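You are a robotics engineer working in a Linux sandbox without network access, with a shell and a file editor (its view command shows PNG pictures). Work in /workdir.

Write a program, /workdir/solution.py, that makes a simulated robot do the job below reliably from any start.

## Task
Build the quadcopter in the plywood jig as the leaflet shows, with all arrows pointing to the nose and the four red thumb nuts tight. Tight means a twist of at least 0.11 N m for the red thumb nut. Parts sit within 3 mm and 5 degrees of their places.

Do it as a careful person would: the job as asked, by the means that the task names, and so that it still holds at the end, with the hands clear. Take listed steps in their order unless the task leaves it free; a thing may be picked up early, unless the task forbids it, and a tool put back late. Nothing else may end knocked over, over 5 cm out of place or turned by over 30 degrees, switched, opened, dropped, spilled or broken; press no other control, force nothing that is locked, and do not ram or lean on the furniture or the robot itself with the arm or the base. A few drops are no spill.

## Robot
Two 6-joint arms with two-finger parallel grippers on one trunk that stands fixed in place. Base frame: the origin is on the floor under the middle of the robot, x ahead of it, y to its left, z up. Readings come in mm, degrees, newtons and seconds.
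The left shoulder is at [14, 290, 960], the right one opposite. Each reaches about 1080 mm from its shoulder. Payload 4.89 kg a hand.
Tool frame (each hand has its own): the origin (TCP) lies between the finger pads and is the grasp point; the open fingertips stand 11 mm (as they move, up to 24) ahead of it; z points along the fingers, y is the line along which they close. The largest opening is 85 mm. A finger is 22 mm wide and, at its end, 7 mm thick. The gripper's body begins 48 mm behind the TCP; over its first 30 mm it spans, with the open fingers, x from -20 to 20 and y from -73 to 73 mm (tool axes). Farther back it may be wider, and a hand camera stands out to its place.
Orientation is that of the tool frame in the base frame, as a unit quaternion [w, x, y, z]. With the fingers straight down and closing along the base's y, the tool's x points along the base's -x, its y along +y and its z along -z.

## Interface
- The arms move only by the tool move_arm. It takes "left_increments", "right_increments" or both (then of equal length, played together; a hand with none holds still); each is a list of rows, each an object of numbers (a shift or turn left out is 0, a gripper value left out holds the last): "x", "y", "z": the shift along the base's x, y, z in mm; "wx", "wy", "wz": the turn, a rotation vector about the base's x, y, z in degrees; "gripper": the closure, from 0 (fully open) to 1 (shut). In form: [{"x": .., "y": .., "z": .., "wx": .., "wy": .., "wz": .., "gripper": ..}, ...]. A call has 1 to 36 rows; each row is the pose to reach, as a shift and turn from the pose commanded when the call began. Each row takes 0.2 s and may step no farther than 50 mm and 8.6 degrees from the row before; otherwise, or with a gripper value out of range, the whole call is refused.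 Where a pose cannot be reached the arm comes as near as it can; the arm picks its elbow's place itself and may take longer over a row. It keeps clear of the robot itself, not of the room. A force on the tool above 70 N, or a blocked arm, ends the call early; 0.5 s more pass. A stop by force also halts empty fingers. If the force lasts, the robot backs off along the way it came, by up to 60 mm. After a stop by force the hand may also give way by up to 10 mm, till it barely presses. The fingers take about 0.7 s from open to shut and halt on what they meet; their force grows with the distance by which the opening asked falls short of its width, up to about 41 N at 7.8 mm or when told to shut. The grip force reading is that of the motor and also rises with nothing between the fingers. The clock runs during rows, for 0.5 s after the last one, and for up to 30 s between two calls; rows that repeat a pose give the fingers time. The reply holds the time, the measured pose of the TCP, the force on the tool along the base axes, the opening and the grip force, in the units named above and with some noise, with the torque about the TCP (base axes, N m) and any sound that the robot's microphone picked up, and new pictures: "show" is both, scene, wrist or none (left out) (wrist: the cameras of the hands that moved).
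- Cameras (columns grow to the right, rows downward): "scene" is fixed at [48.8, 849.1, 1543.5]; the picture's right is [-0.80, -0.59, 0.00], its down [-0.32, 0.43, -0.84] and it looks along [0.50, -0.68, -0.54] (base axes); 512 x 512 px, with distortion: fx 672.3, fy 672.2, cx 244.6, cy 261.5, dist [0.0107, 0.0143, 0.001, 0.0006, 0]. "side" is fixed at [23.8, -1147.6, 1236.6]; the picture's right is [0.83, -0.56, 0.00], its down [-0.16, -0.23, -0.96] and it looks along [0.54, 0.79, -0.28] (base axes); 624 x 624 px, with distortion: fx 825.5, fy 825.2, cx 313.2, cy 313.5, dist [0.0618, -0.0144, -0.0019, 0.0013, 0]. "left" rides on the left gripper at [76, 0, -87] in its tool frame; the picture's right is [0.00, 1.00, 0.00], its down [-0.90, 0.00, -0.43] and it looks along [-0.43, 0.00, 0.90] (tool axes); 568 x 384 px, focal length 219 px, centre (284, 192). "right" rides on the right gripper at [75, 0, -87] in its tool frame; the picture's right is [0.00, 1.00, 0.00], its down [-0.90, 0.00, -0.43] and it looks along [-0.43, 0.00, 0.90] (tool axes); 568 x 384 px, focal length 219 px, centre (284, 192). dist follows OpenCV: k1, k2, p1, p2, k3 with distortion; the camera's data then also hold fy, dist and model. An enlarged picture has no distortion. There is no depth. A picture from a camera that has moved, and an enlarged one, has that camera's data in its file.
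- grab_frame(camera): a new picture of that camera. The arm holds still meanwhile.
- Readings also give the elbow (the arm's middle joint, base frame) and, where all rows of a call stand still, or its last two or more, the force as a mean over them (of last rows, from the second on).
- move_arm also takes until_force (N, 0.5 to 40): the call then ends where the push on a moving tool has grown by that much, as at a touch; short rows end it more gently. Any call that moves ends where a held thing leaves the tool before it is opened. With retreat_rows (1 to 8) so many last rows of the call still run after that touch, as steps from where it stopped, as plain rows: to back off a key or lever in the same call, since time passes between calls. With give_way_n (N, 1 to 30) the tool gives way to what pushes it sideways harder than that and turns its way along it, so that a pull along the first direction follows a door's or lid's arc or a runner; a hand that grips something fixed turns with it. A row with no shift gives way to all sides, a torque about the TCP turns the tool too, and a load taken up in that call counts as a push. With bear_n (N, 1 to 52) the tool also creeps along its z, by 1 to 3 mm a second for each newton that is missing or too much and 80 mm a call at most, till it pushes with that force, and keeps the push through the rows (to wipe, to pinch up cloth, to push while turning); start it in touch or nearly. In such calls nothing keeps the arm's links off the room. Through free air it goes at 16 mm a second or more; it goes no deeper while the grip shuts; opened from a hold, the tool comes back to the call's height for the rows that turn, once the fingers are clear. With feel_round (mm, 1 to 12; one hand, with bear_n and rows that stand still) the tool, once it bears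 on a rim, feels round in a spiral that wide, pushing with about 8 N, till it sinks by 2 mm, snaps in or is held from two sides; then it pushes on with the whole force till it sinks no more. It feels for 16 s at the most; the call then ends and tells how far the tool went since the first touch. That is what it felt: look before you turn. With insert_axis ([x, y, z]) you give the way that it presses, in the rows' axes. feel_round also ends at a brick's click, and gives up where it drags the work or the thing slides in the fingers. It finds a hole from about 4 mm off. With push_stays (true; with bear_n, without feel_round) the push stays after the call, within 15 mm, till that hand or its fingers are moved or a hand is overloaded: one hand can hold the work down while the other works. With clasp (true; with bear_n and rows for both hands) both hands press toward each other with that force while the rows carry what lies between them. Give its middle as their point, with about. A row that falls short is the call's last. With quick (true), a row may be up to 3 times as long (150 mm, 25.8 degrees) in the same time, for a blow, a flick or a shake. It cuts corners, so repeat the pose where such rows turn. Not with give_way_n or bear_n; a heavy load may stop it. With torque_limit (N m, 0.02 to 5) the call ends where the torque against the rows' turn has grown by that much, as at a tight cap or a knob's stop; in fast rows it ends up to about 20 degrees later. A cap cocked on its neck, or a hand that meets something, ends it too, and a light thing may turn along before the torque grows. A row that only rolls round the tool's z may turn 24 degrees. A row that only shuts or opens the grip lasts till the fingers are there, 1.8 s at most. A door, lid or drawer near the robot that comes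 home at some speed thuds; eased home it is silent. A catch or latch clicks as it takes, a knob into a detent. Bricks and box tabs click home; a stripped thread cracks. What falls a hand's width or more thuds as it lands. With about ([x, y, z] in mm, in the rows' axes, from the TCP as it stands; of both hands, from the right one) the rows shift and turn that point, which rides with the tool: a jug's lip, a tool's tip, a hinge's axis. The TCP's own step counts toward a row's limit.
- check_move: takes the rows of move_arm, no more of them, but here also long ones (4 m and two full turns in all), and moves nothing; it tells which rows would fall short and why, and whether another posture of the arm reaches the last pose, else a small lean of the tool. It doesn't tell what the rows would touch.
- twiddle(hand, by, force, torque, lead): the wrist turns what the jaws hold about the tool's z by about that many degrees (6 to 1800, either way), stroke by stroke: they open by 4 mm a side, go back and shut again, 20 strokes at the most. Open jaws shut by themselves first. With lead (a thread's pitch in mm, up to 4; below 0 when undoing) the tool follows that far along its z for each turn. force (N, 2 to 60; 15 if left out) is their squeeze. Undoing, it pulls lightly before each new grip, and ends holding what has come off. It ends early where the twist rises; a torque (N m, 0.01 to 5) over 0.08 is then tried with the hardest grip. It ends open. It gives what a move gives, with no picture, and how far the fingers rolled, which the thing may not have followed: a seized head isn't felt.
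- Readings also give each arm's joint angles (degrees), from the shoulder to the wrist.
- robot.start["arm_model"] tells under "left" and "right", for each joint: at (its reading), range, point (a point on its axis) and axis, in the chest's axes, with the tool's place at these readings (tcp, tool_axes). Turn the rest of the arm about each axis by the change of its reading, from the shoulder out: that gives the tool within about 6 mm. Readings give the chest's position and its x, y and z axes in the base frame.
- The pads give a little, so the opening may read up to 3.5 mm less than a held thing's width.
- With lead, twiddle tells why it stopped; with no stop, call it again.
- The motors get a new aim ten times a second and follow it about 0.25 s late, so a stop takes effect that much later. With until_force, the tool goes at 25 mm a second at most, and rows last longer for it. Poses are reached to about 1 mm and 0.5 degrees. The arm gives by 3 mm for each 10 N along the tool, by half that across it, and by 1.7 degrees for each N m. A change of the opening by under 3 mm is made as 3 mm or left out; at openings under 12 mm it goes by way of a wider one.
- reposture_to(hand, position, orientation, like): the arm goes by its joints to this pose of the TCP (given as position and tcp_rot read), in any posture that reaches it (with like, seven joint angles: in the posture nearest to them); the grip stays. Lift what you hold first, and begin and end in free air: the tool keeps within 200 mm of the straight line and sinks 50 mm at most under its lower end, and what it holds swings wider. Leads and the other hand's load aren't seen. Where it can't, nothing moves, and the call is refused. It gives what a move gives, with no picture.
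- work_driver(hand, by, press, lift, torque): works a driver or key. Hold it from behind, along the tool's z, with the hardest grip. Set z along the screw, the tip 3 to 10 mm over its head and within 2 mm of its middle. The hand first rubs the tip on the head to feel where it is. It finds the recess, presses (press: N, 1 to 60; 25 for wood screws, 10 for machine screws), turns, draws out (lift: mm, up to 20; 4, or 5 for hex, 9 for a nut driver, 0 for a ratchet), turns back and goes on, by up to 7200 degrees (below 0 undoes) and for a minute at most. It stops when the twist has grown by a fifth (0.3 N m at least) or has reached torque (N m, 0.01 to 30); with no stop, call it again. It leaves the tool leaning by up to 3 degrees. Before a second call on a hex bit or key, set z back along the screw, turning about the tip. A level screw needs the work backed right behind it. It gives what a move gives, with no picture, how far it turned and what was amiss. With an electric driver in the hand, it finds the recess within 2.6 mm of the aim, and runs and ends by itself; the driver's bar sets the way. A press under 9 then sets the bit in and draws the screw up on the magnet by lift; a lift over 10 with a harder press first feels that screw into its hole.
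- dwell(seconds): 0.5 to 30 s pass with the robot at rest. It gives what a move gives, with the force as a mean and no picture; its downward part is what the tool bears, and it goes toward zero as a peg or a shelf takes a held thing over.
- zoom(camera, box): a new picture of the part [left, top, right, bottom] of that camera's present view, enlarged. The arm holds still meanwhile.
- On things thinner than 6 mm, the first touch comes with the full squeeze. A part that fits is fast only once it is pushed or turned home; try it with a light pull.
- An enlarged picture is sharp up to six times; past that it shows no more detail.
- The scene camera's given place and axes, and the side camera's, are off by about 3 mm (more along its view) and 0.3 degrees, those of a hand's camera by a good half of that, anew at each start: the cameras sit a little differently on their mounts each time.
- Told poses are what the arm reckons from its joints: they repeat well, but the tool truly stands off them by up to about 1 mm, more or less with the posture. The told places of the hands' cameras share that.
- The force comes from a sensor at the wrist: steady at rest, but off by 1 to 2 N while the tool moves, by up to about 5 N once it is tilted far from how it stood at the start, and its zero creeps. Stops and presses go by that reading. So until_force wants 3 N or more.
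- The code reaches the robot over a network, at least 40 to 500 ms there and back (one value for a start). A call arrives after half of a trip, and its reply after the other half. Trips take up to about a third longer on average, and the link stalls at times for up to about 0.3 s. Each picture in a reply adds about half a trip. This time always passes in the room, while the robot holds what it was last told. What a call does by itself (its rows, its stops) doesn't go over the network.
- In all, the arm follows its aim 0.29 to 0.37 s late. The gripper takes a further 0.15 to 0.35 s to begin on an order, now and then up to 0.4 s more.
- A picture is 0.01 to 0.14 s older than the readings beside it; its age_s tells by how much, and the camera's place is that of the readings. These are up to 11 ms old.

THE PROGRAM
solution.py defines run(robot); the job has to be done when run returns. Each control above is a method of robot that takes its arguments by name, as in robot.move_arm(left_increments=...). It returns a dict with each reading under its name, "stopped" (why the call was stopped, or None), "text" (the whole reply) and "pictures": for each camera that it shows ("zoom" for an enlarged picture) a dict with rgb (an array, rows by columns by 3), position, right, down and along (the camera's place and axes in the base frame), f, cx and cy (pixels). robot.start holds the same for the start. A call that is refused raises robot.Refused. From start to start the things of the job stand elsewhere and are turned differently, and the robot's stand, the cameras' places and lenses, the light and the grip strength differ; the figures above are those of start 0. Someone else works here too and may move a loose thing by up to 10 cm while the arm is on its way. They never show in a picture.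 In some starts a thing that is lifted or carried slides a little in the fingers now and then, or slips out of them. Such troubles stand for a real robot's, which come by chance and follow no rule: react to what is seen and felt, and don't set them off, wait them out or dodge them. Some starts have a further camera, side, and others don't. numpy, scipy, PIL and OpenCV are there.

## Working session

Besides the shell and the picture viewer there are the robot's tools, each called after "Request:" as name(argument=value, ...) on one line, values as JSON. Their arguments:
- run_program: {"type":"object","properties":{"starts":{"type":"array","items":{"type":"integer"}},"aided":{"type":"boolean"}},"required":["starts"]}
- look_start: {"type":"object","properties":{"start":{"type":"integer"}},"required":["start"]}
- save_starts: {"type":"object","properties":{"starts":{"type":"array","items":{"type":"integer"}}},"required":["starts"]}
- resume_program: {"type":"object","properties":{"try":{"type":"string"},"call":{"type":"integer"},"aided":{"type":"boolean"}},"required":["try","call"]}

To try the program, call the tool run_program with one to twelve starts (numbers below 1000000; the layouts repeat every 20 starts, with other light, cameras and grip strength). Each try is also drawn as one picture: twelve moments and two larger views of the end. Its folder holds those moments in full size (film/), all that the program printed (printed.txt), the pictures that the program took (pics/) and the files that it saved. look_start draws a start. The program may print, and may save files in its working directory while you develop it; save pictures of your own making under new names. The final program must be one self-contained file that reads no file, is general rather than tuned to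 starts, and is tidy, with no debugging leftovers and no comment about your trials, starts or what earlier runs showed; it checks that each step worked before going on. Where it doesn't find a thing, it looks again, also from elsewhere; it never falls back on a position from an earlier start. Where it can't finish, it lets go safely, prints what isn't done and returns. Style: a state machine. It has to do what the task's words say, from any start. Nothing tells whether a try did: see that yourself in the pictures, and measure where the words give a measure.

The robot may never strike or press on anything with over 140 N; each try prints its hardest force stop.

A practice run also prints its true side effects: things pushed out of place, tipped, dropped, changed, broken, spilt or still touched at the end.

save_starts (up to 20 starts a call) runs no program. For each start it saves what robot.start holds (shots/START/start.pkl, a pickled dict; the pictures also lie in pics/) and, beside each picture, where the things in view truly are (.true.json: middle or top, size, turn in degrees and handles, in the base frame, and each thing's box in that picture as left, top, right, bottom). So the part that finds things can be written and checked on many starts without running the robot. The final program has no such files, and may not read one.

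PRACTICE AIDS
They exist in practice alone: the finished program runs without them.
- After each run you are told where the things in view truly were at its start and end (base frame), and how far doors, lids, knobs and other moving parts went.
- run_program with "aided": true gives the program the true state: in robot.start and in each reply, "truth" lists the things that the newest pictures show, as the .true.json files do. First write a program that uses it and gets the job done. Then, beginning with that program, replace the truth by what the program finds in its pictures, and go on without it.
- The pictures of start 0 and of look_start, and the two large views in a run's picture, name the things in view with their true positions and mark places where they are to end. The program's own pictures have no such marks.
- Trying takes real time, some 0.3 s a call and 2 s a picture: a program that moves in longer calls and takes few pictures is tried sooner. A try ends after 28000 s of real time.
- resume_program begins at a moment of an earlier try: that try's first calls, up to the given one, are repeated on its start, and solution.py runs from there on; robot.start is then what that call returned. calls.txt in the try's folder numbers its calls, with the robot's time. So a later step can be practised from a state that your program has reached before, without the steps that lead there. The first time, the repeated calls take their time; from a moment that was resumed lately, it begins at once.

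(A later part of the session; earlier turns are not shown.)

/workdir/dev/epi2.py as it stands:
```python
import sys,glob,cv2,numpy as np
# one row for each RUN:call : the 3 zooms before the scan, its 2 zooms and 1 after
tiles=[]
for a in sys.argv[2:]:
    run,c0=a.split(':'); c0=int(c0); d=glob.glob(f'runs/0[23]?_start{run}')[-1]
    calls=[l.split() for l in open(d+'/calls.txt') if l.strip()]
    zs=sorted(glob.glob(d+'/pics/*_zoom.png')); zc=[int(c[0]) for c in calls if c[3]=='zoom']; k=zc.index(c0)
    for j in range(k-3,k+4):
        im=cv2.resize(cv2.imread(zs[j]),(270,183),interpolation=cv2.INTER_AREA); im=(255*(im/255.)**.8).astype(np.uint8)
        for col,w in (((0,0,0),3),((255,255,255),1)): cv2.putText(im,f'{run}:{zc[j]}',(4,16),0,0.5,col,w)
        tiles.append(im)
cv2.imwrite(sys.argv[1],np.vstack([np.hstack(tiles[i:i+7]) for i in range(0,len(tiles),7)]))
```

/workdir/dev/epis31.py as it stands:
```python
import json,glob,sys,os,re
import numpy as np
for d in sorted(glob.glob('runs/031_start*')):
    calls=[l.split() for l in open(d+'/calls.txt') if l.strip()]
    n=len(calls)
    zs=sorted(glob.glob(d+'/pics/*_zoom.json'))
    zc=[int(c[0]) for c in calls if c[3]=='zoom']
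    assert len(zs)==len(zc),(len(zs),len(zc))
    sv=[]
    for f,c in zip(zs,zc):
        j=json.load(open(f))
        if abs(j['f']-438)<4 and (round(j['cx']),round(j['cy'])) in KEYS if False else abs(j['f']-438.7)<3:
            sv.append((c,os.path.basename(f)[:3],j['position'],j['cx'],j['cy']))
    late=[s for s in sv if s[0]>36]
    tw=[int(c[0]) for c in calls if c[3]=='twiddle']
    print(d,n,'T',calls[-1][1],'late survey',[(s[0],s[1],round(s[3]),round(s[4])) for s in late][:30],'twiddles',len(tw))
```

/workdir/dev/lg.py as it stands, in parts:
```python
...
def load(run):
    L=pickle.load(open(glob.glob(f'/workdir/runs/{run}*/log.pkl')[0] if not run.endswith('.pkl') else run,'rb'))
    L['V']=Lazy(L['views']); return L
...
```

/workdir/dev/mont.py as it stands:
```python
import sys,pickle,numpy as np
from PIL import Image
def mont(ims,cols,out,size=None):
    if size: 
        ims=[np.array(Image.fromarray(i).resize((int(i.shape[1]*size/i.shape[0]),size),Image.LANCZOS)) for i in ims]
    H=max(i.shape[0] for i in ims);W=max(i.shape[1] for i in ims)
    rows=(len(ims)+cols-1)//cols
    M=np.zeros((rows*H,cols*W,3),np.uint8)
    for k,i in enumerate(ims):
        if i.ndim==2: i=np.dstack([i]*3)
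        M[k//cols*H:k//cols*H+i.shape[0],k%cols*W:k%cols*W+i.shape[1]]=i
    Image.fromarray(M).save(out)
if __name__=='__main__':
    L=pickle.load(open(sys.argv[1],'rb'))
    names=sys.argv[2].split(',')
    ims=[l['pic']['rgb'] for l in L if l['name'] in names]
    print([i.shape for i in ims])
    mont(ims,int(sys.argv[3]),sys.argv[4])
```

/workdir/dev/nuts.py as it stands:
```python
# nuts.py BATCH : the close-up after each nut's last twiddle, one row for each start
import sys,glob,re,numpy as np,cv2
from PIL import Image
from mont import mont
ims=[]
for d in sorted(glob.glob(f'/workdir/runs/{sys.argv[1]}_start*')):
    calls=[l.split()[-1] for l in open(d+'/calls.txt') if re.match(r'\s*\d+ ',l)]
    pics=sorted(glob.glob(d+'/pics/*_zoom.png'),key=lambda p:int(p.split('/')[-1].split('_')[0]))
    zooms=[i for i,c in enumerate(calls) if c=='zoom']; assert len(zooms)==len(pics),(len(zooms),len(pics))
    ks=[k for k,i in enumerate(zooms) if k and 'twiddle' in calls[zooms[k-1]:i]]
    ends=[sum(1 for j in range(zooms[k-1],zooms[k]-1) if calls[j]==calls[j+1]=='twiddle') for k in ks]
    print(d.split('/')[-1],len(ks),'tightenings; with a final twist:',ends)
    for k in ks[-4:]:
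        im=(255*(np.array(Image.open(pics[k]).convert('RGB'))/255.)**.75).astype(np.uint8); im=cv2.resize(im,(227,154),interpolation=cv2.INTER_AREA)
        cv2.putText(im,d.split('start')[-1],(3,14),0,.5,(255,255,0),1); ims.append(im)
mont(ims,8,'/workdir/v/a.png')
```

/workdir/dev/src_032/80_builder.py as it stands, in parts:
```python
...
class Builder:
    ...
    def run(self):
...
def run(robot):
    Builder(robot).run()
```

```bash
cd /workdir && (cd dev && python nuts.py 032) && sed 's/031_start/032_start/' dev/epis31.py > dev/epis32.py && python dev/epis32.py && python - <<'E'
import glob,json,os,subprocess
items=[]
for d in sorted(glob.glob('runs/032_start*')):
    calls=[l.split() for l in open(d+'/calls.txt') if l.strip()]
    zs=sorted(glob.glob(d+'/pics/*_zoom.json')); zc=[int(c[0]) for c in calls if c[3]=='zoom']
    for f,c in zip(zs,zc):
        j=json.load(open(f))
        if c>30 and abs(j['f']-438.7)<3 and (round(j['cx']),round(j['cy']))==(488,344): items.append(f"{d.split('start')[-1]}:{c}")
print(items)
for n,k in enumerate(range(0,len(items),9)): subprocess.run(['python','dev/epi2.py',f'v/e{n+1}.png',*items[k:k+9]])
E
```

```text
032_start140 4 tightenings; with a final twist: [1, 1, 1, 1]
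032_start141 4 tightenings; with a final twist: [1, 1, 1, 1]
032_start142 4 tightenings; with a final twist: [1, 1, 1, 1]
032_start143 4 tightenings; with a final twist: [1, 1, 1, 1]
032_start144 4 tightenings; with a final twist: [1, 1, 1, 1]
032_start145 4 tightenings; with a final twist: [1, 1, 1, 1]
032_start146 4 tightenings; with a final twist: [1, 1, 1, 1]
032_start147 4 tightenings; with a final twist: [1, 1, 1, 1]
032_start148 4 tightenings; with a final twist: [1, 1, 1, 1]
032_start149 4 tightenings; with a final twist: [1, 1, 1, 1]
runs/032_start140 385 T 1312.1 late survey [] twiddles 12
runs/032_start141 429 T 1514.0 late survey [(55, '068', 488, 344), (56, '069', 80, 344), (230, '267', 293, 161), (248, '286', 281, 164)] twiddles 15
runs/032_start142 477 T 1550.5 late survey [(99, '120', 488, 344), (100, '121', 80, 344), (117, '141', 488, 344), (118, '142', 80, 344), (146, '173', 488, 344), (147, '174', 80, 344), (161, '190', 488, 344), (162, '191', 80, 344), (178, '209', 488, 344), (179, '210', 80, 344), (361, '404', 283, 286)] twiddles 15
runs/032_start143 404 T 1361.3 late survey [] twiddles 14
runs/032_start144 397 T 1420.4 late survey [(135, '163', 488, 344), (136, '164', 80, 344), (223, '259', 273, 161), (241, '279', 289, 158)] twiddles 12
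runs/032_start145 387 T 1386.6 late survey [(190, '222', 288, 386), (228, '263', 293, 157)] twiddles 13
runs/032_start146 392 T 1338.1 late survey [(74, '089', 488, 344), (75, '090', 80, 344)] twiddles 12
runs/032_start147 441 T 1584.7 late survey [(225, '261', 288, 160), (243, '281', 273, 163)] twiddles 16
runs/032_start148 405 T 1337.1 late survey [(136, '162', 488, 344), (137, '163', 80, 344), (139, '165', 488, 344), (140, '166', 80, 344), (142, '169', 488, 344), (143, '170', 80, 344), (155, '183', 286, 292)] twiddles 12
runs/032_start149 419 T 1521.0 late survey [(219, '256', 292, 384)] twiddles 13
['141:55', '142:99', '142:117', '142:146', '142:161', '142:178', '144:135', '146:74', '148:136', '148:139', '148:142']
```

View /workdir/v/a.png

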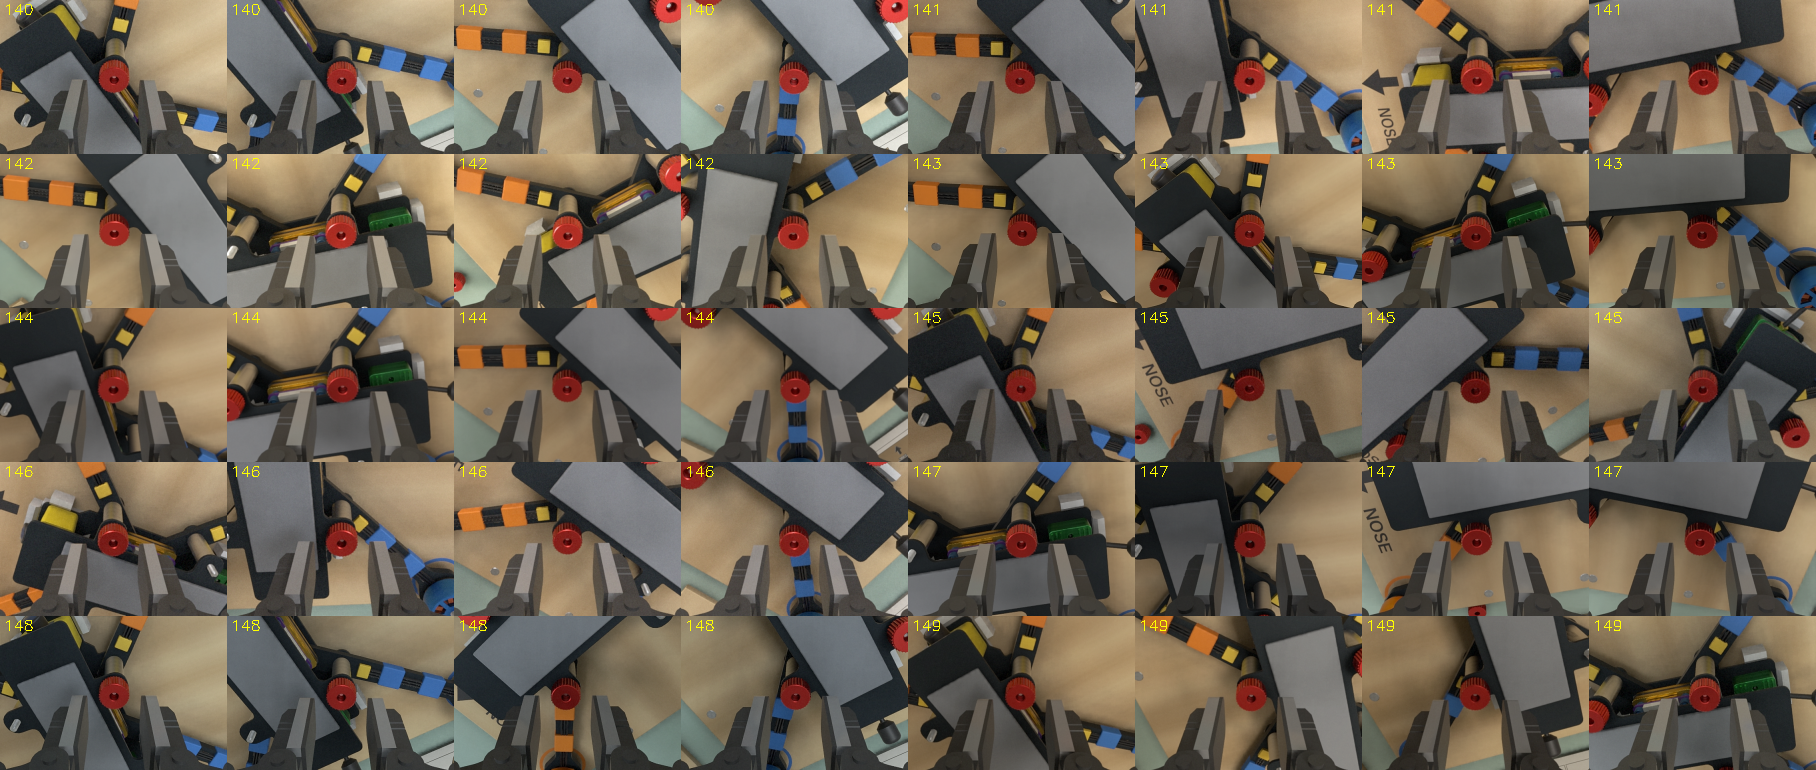

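View /workdir/v/e1.png

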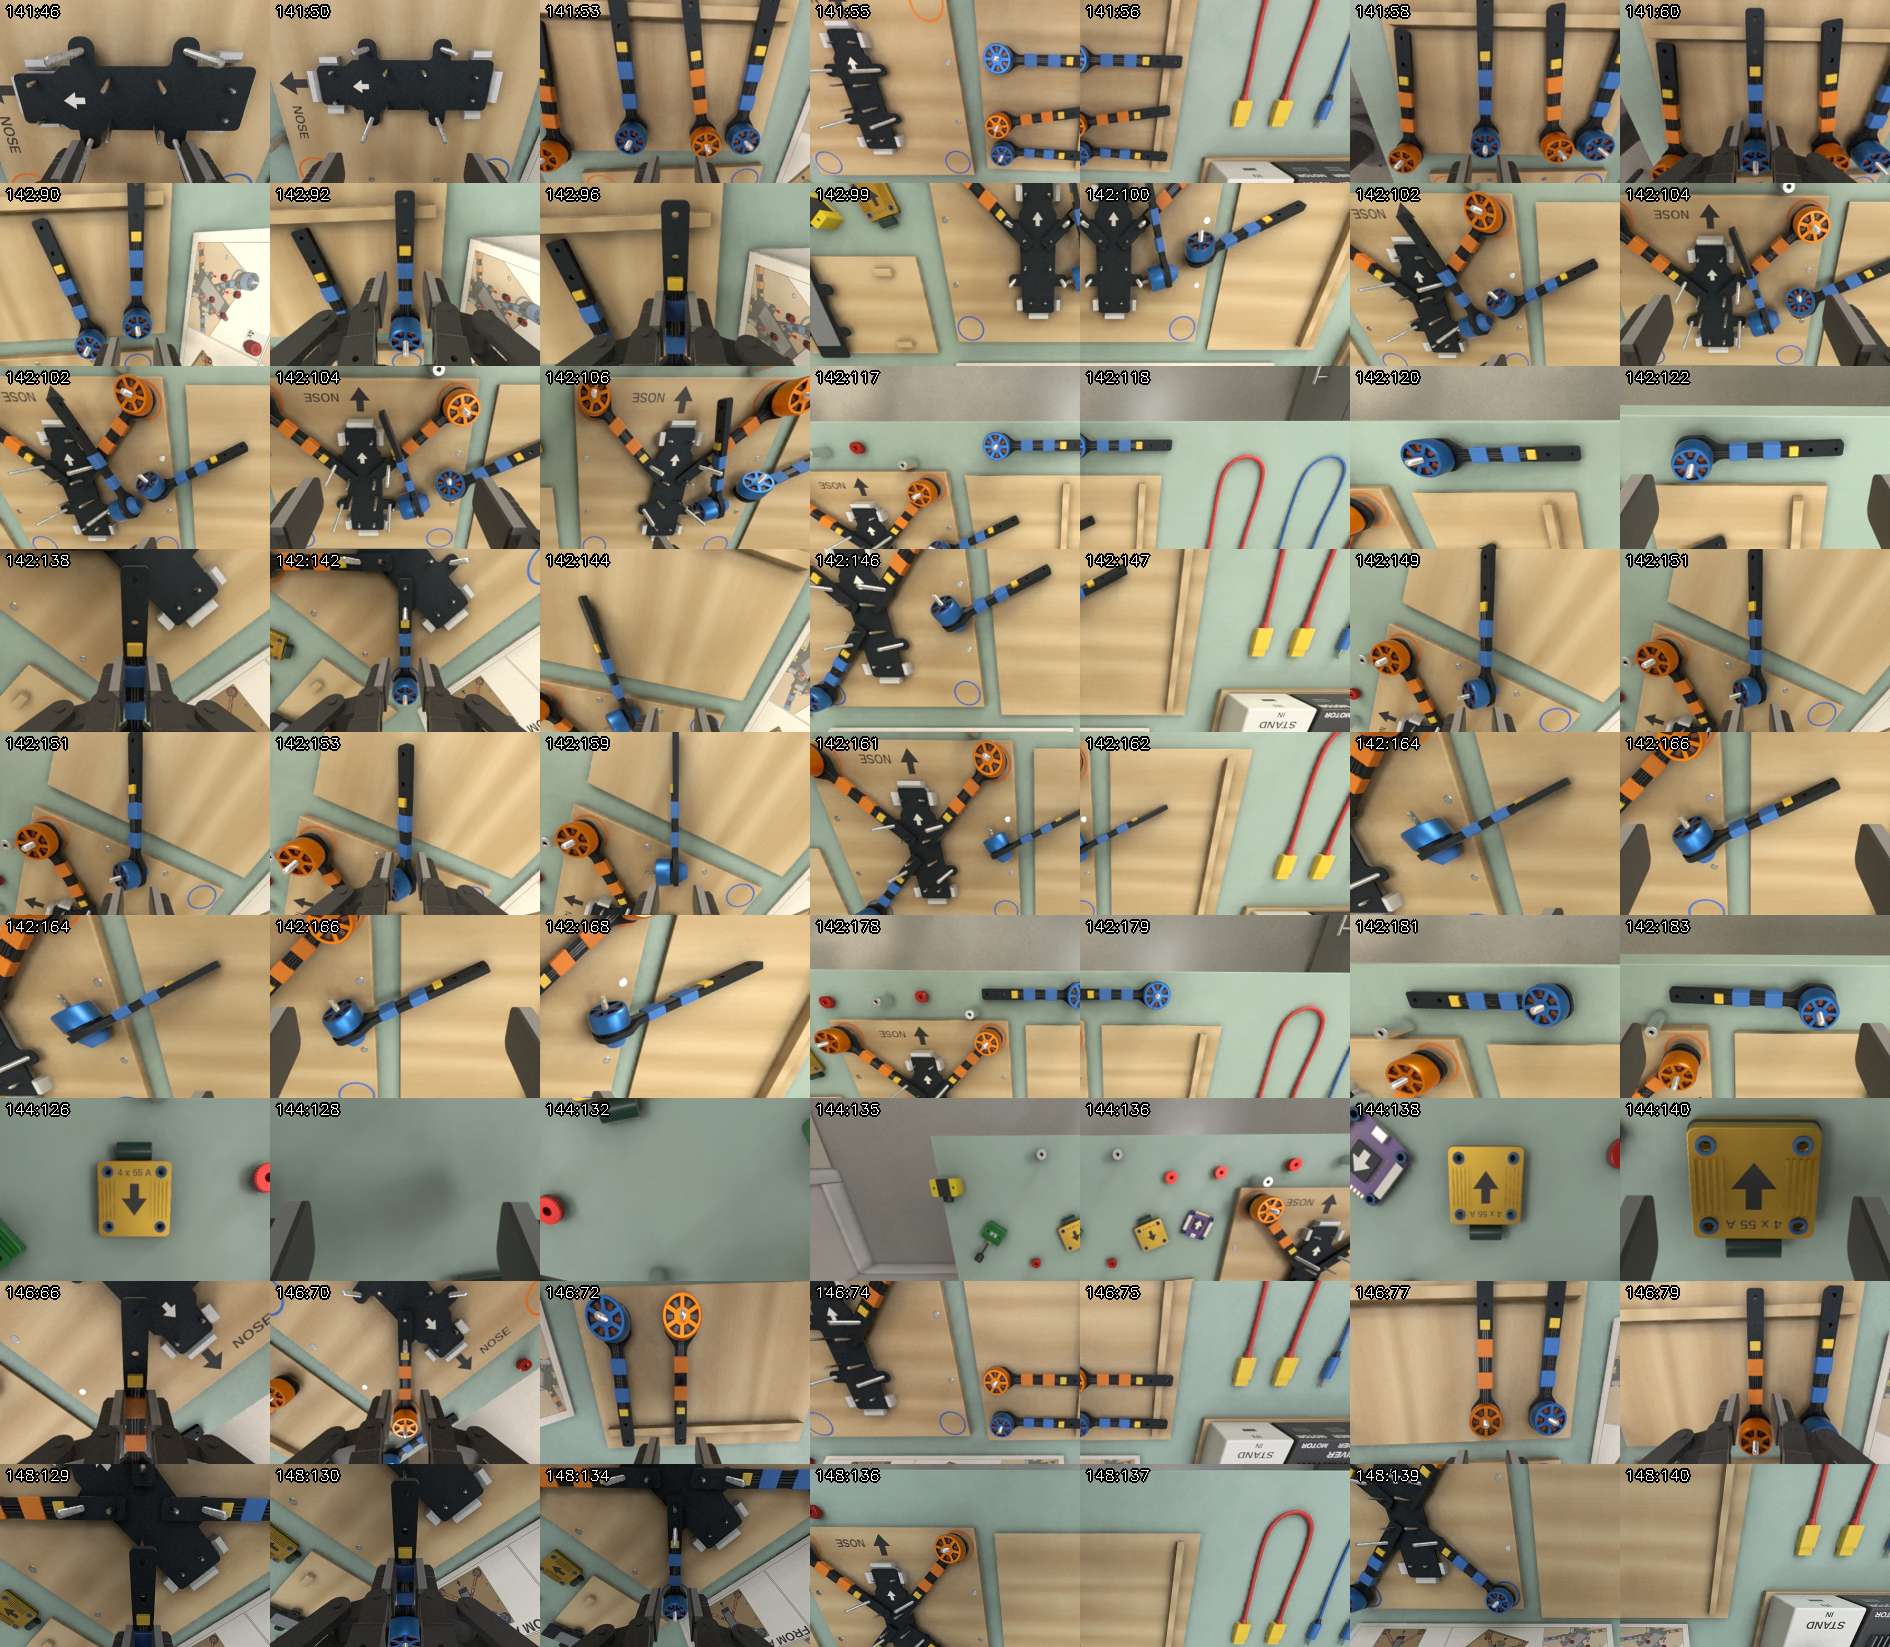

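```bash
cd /workdir && cat > dev/sheet.py <<'E'
import sys,glob,cv2,numpy as np
d=glob.glob(f'runs/032_start{sys.argv[1]}')[0]
calls=[l.split() for l in open(d+'/calls.txt') if l.strip()]
zs=sorted(glob.glob(d+'/pics/*_zoom.png')); zc=[int(c[0]) for c in calls if c[3]=='zoom']; T=[]
for f,c in zip(zs,zc):
    if c<30: continue
    im=cv2.resize(cv2.imread(f),(156,106),interpolation=cv2.INTER_AREA); im=(255*(im/255.)**.8).astype(np.uint8)
    for col,w in (((0,0,0),3),((255,255,255),1)): cv2.putText(im,str(c),(3,13),0,0.42,col,w)
    T.append(im)
T+=[T[0]*0]*(-len(T)%12)
cv2.imwrite(sys.argv[2],np.vstack([np.hstack(T[i:i+12]) for i in range(0,len(T),12)]))
E
python dev/sheet.py 147 v/c.png; python dev/sheet.py 149 v/d.png; md5sum solution.py dev/final_032.py runs/032_start149/solution.py
```

```text
6544f0033587cefa1b2cdae0149c2faf  solution.py
6544f0033587cefa1b2cdae0149c2faf  dev/final_032.py
6544f0033587cefa1b2cdae0149c2faf  runs/032_start149/solution.py
```

View /workdir/v/c.png

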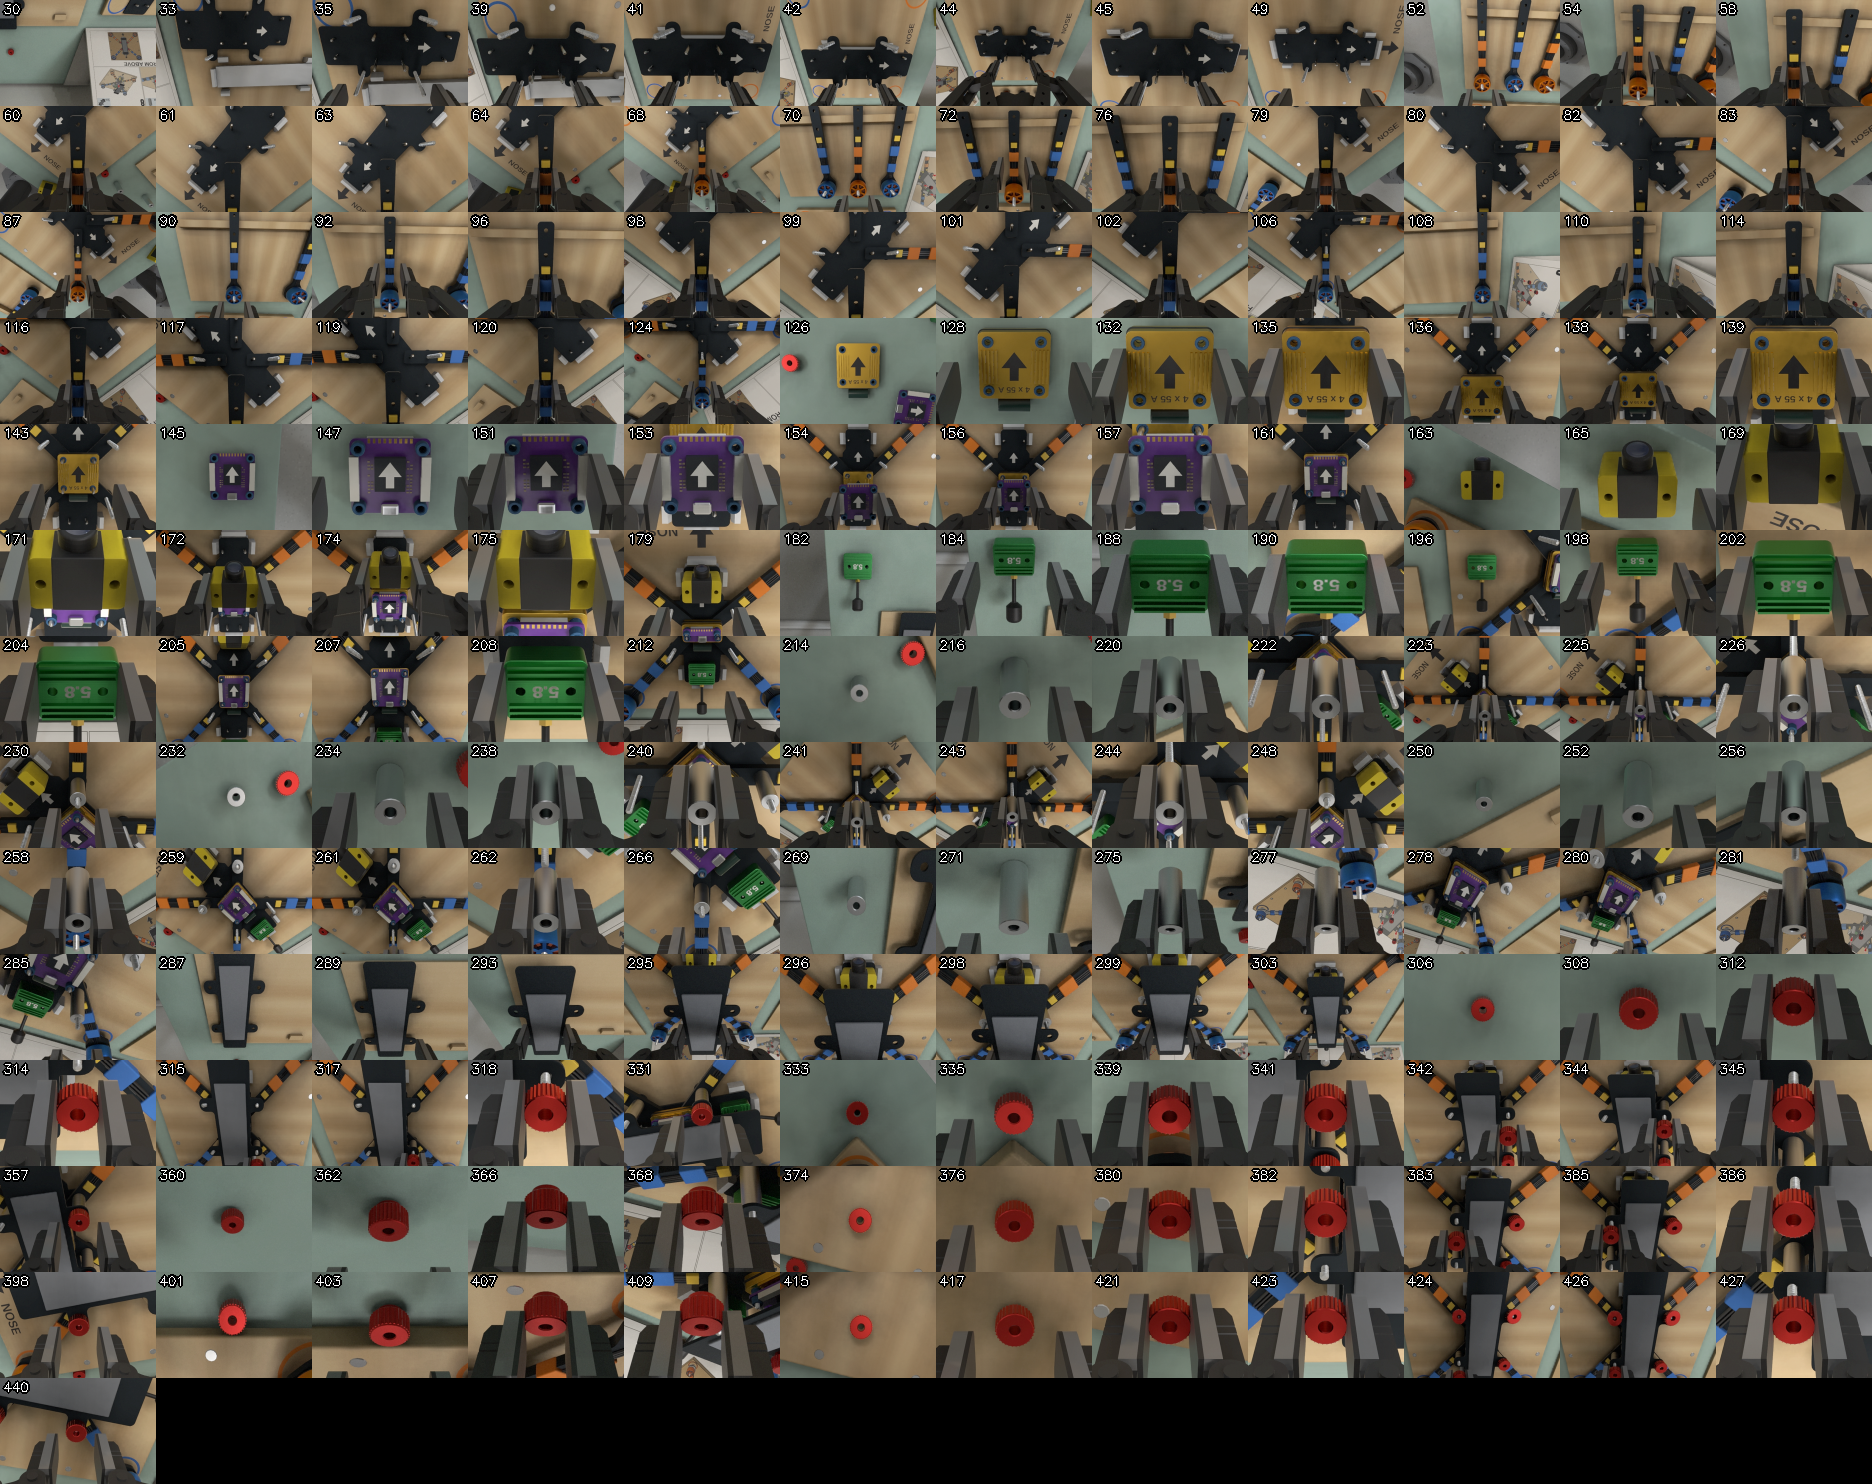

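View /workdir/v/d.png

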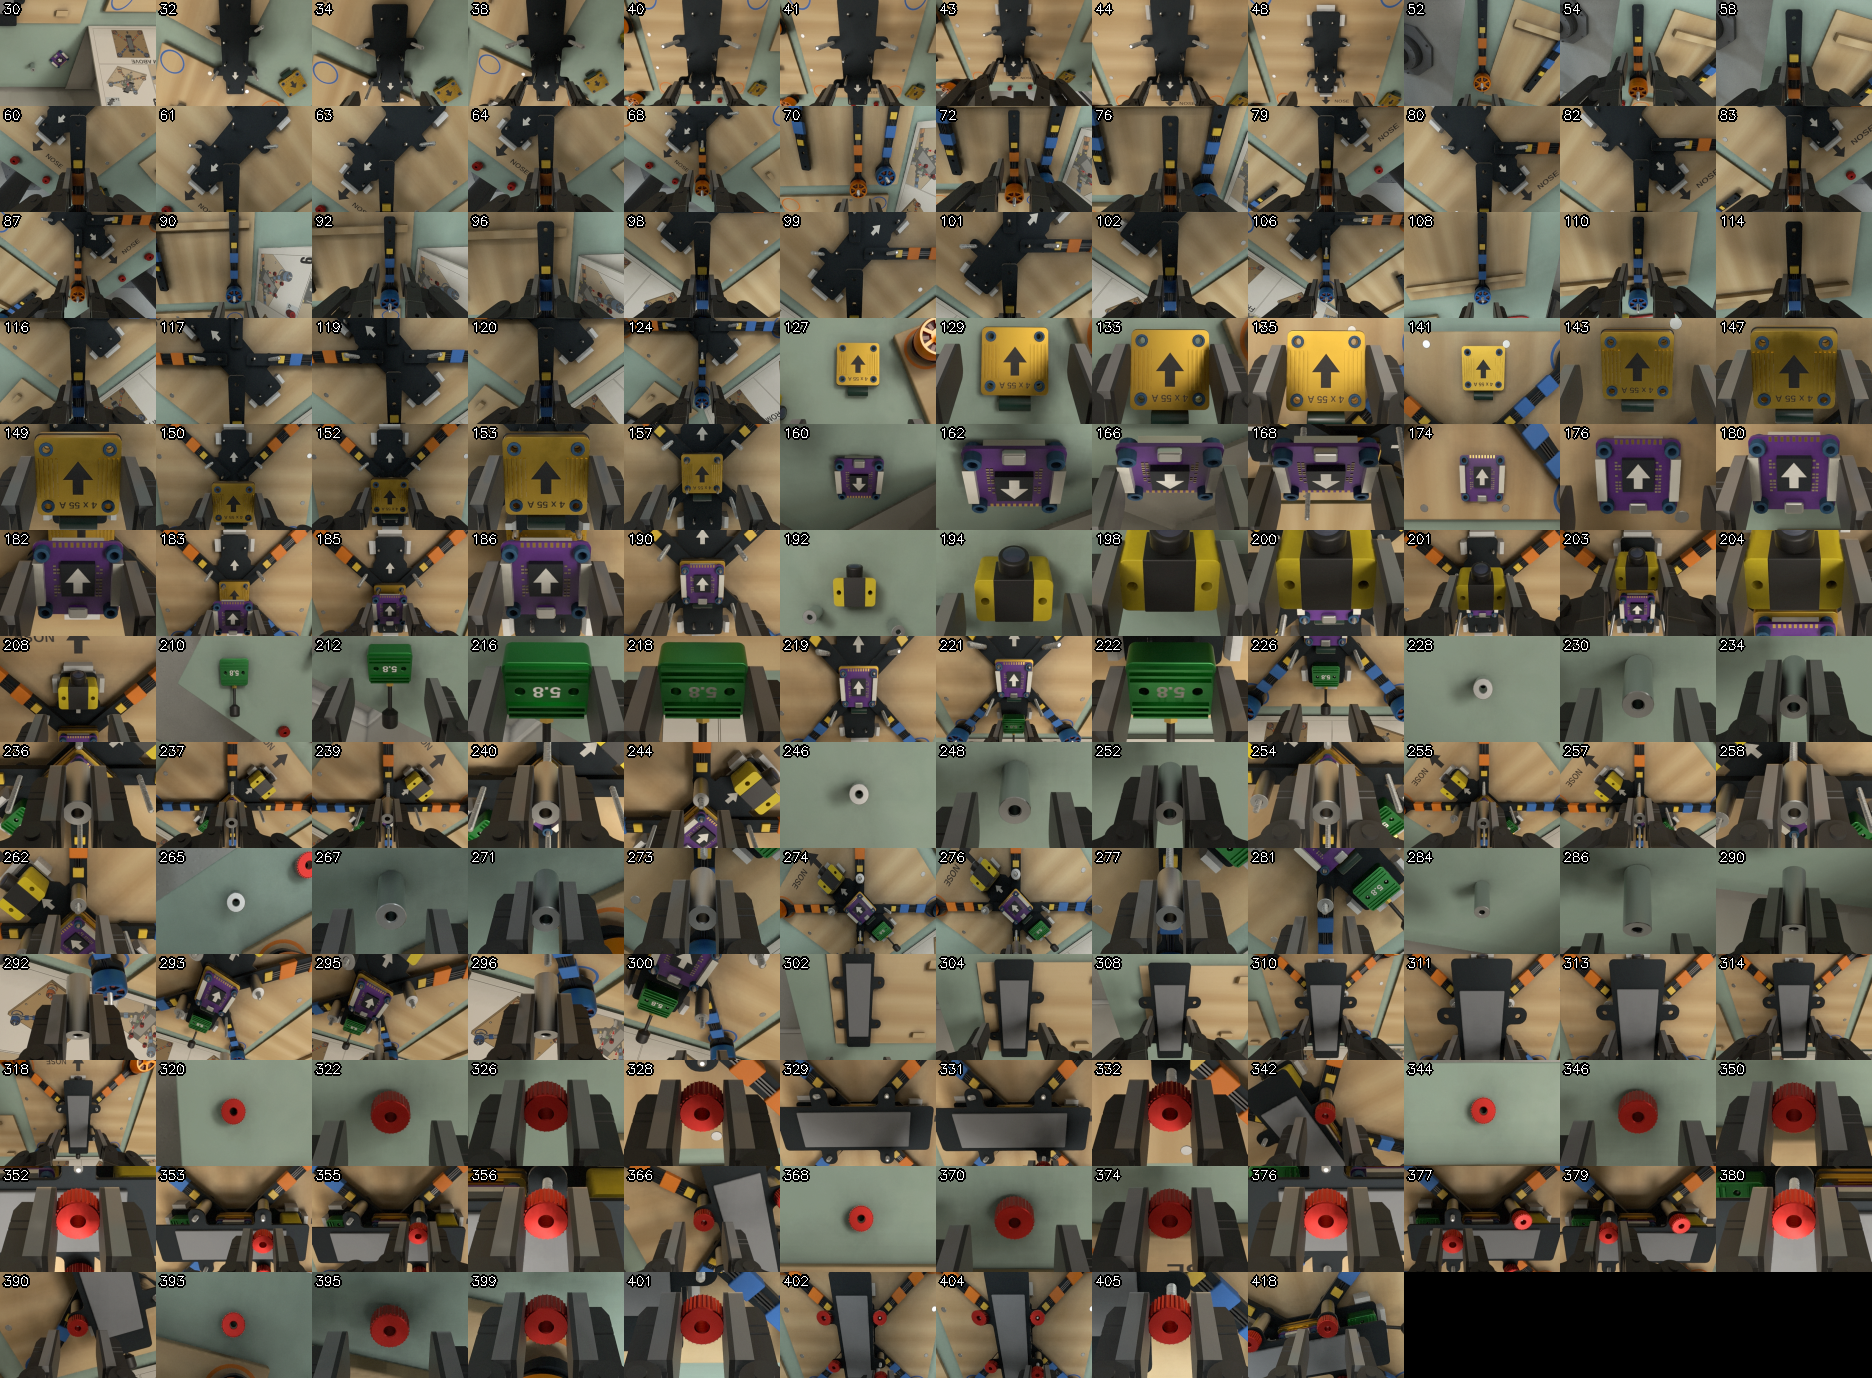

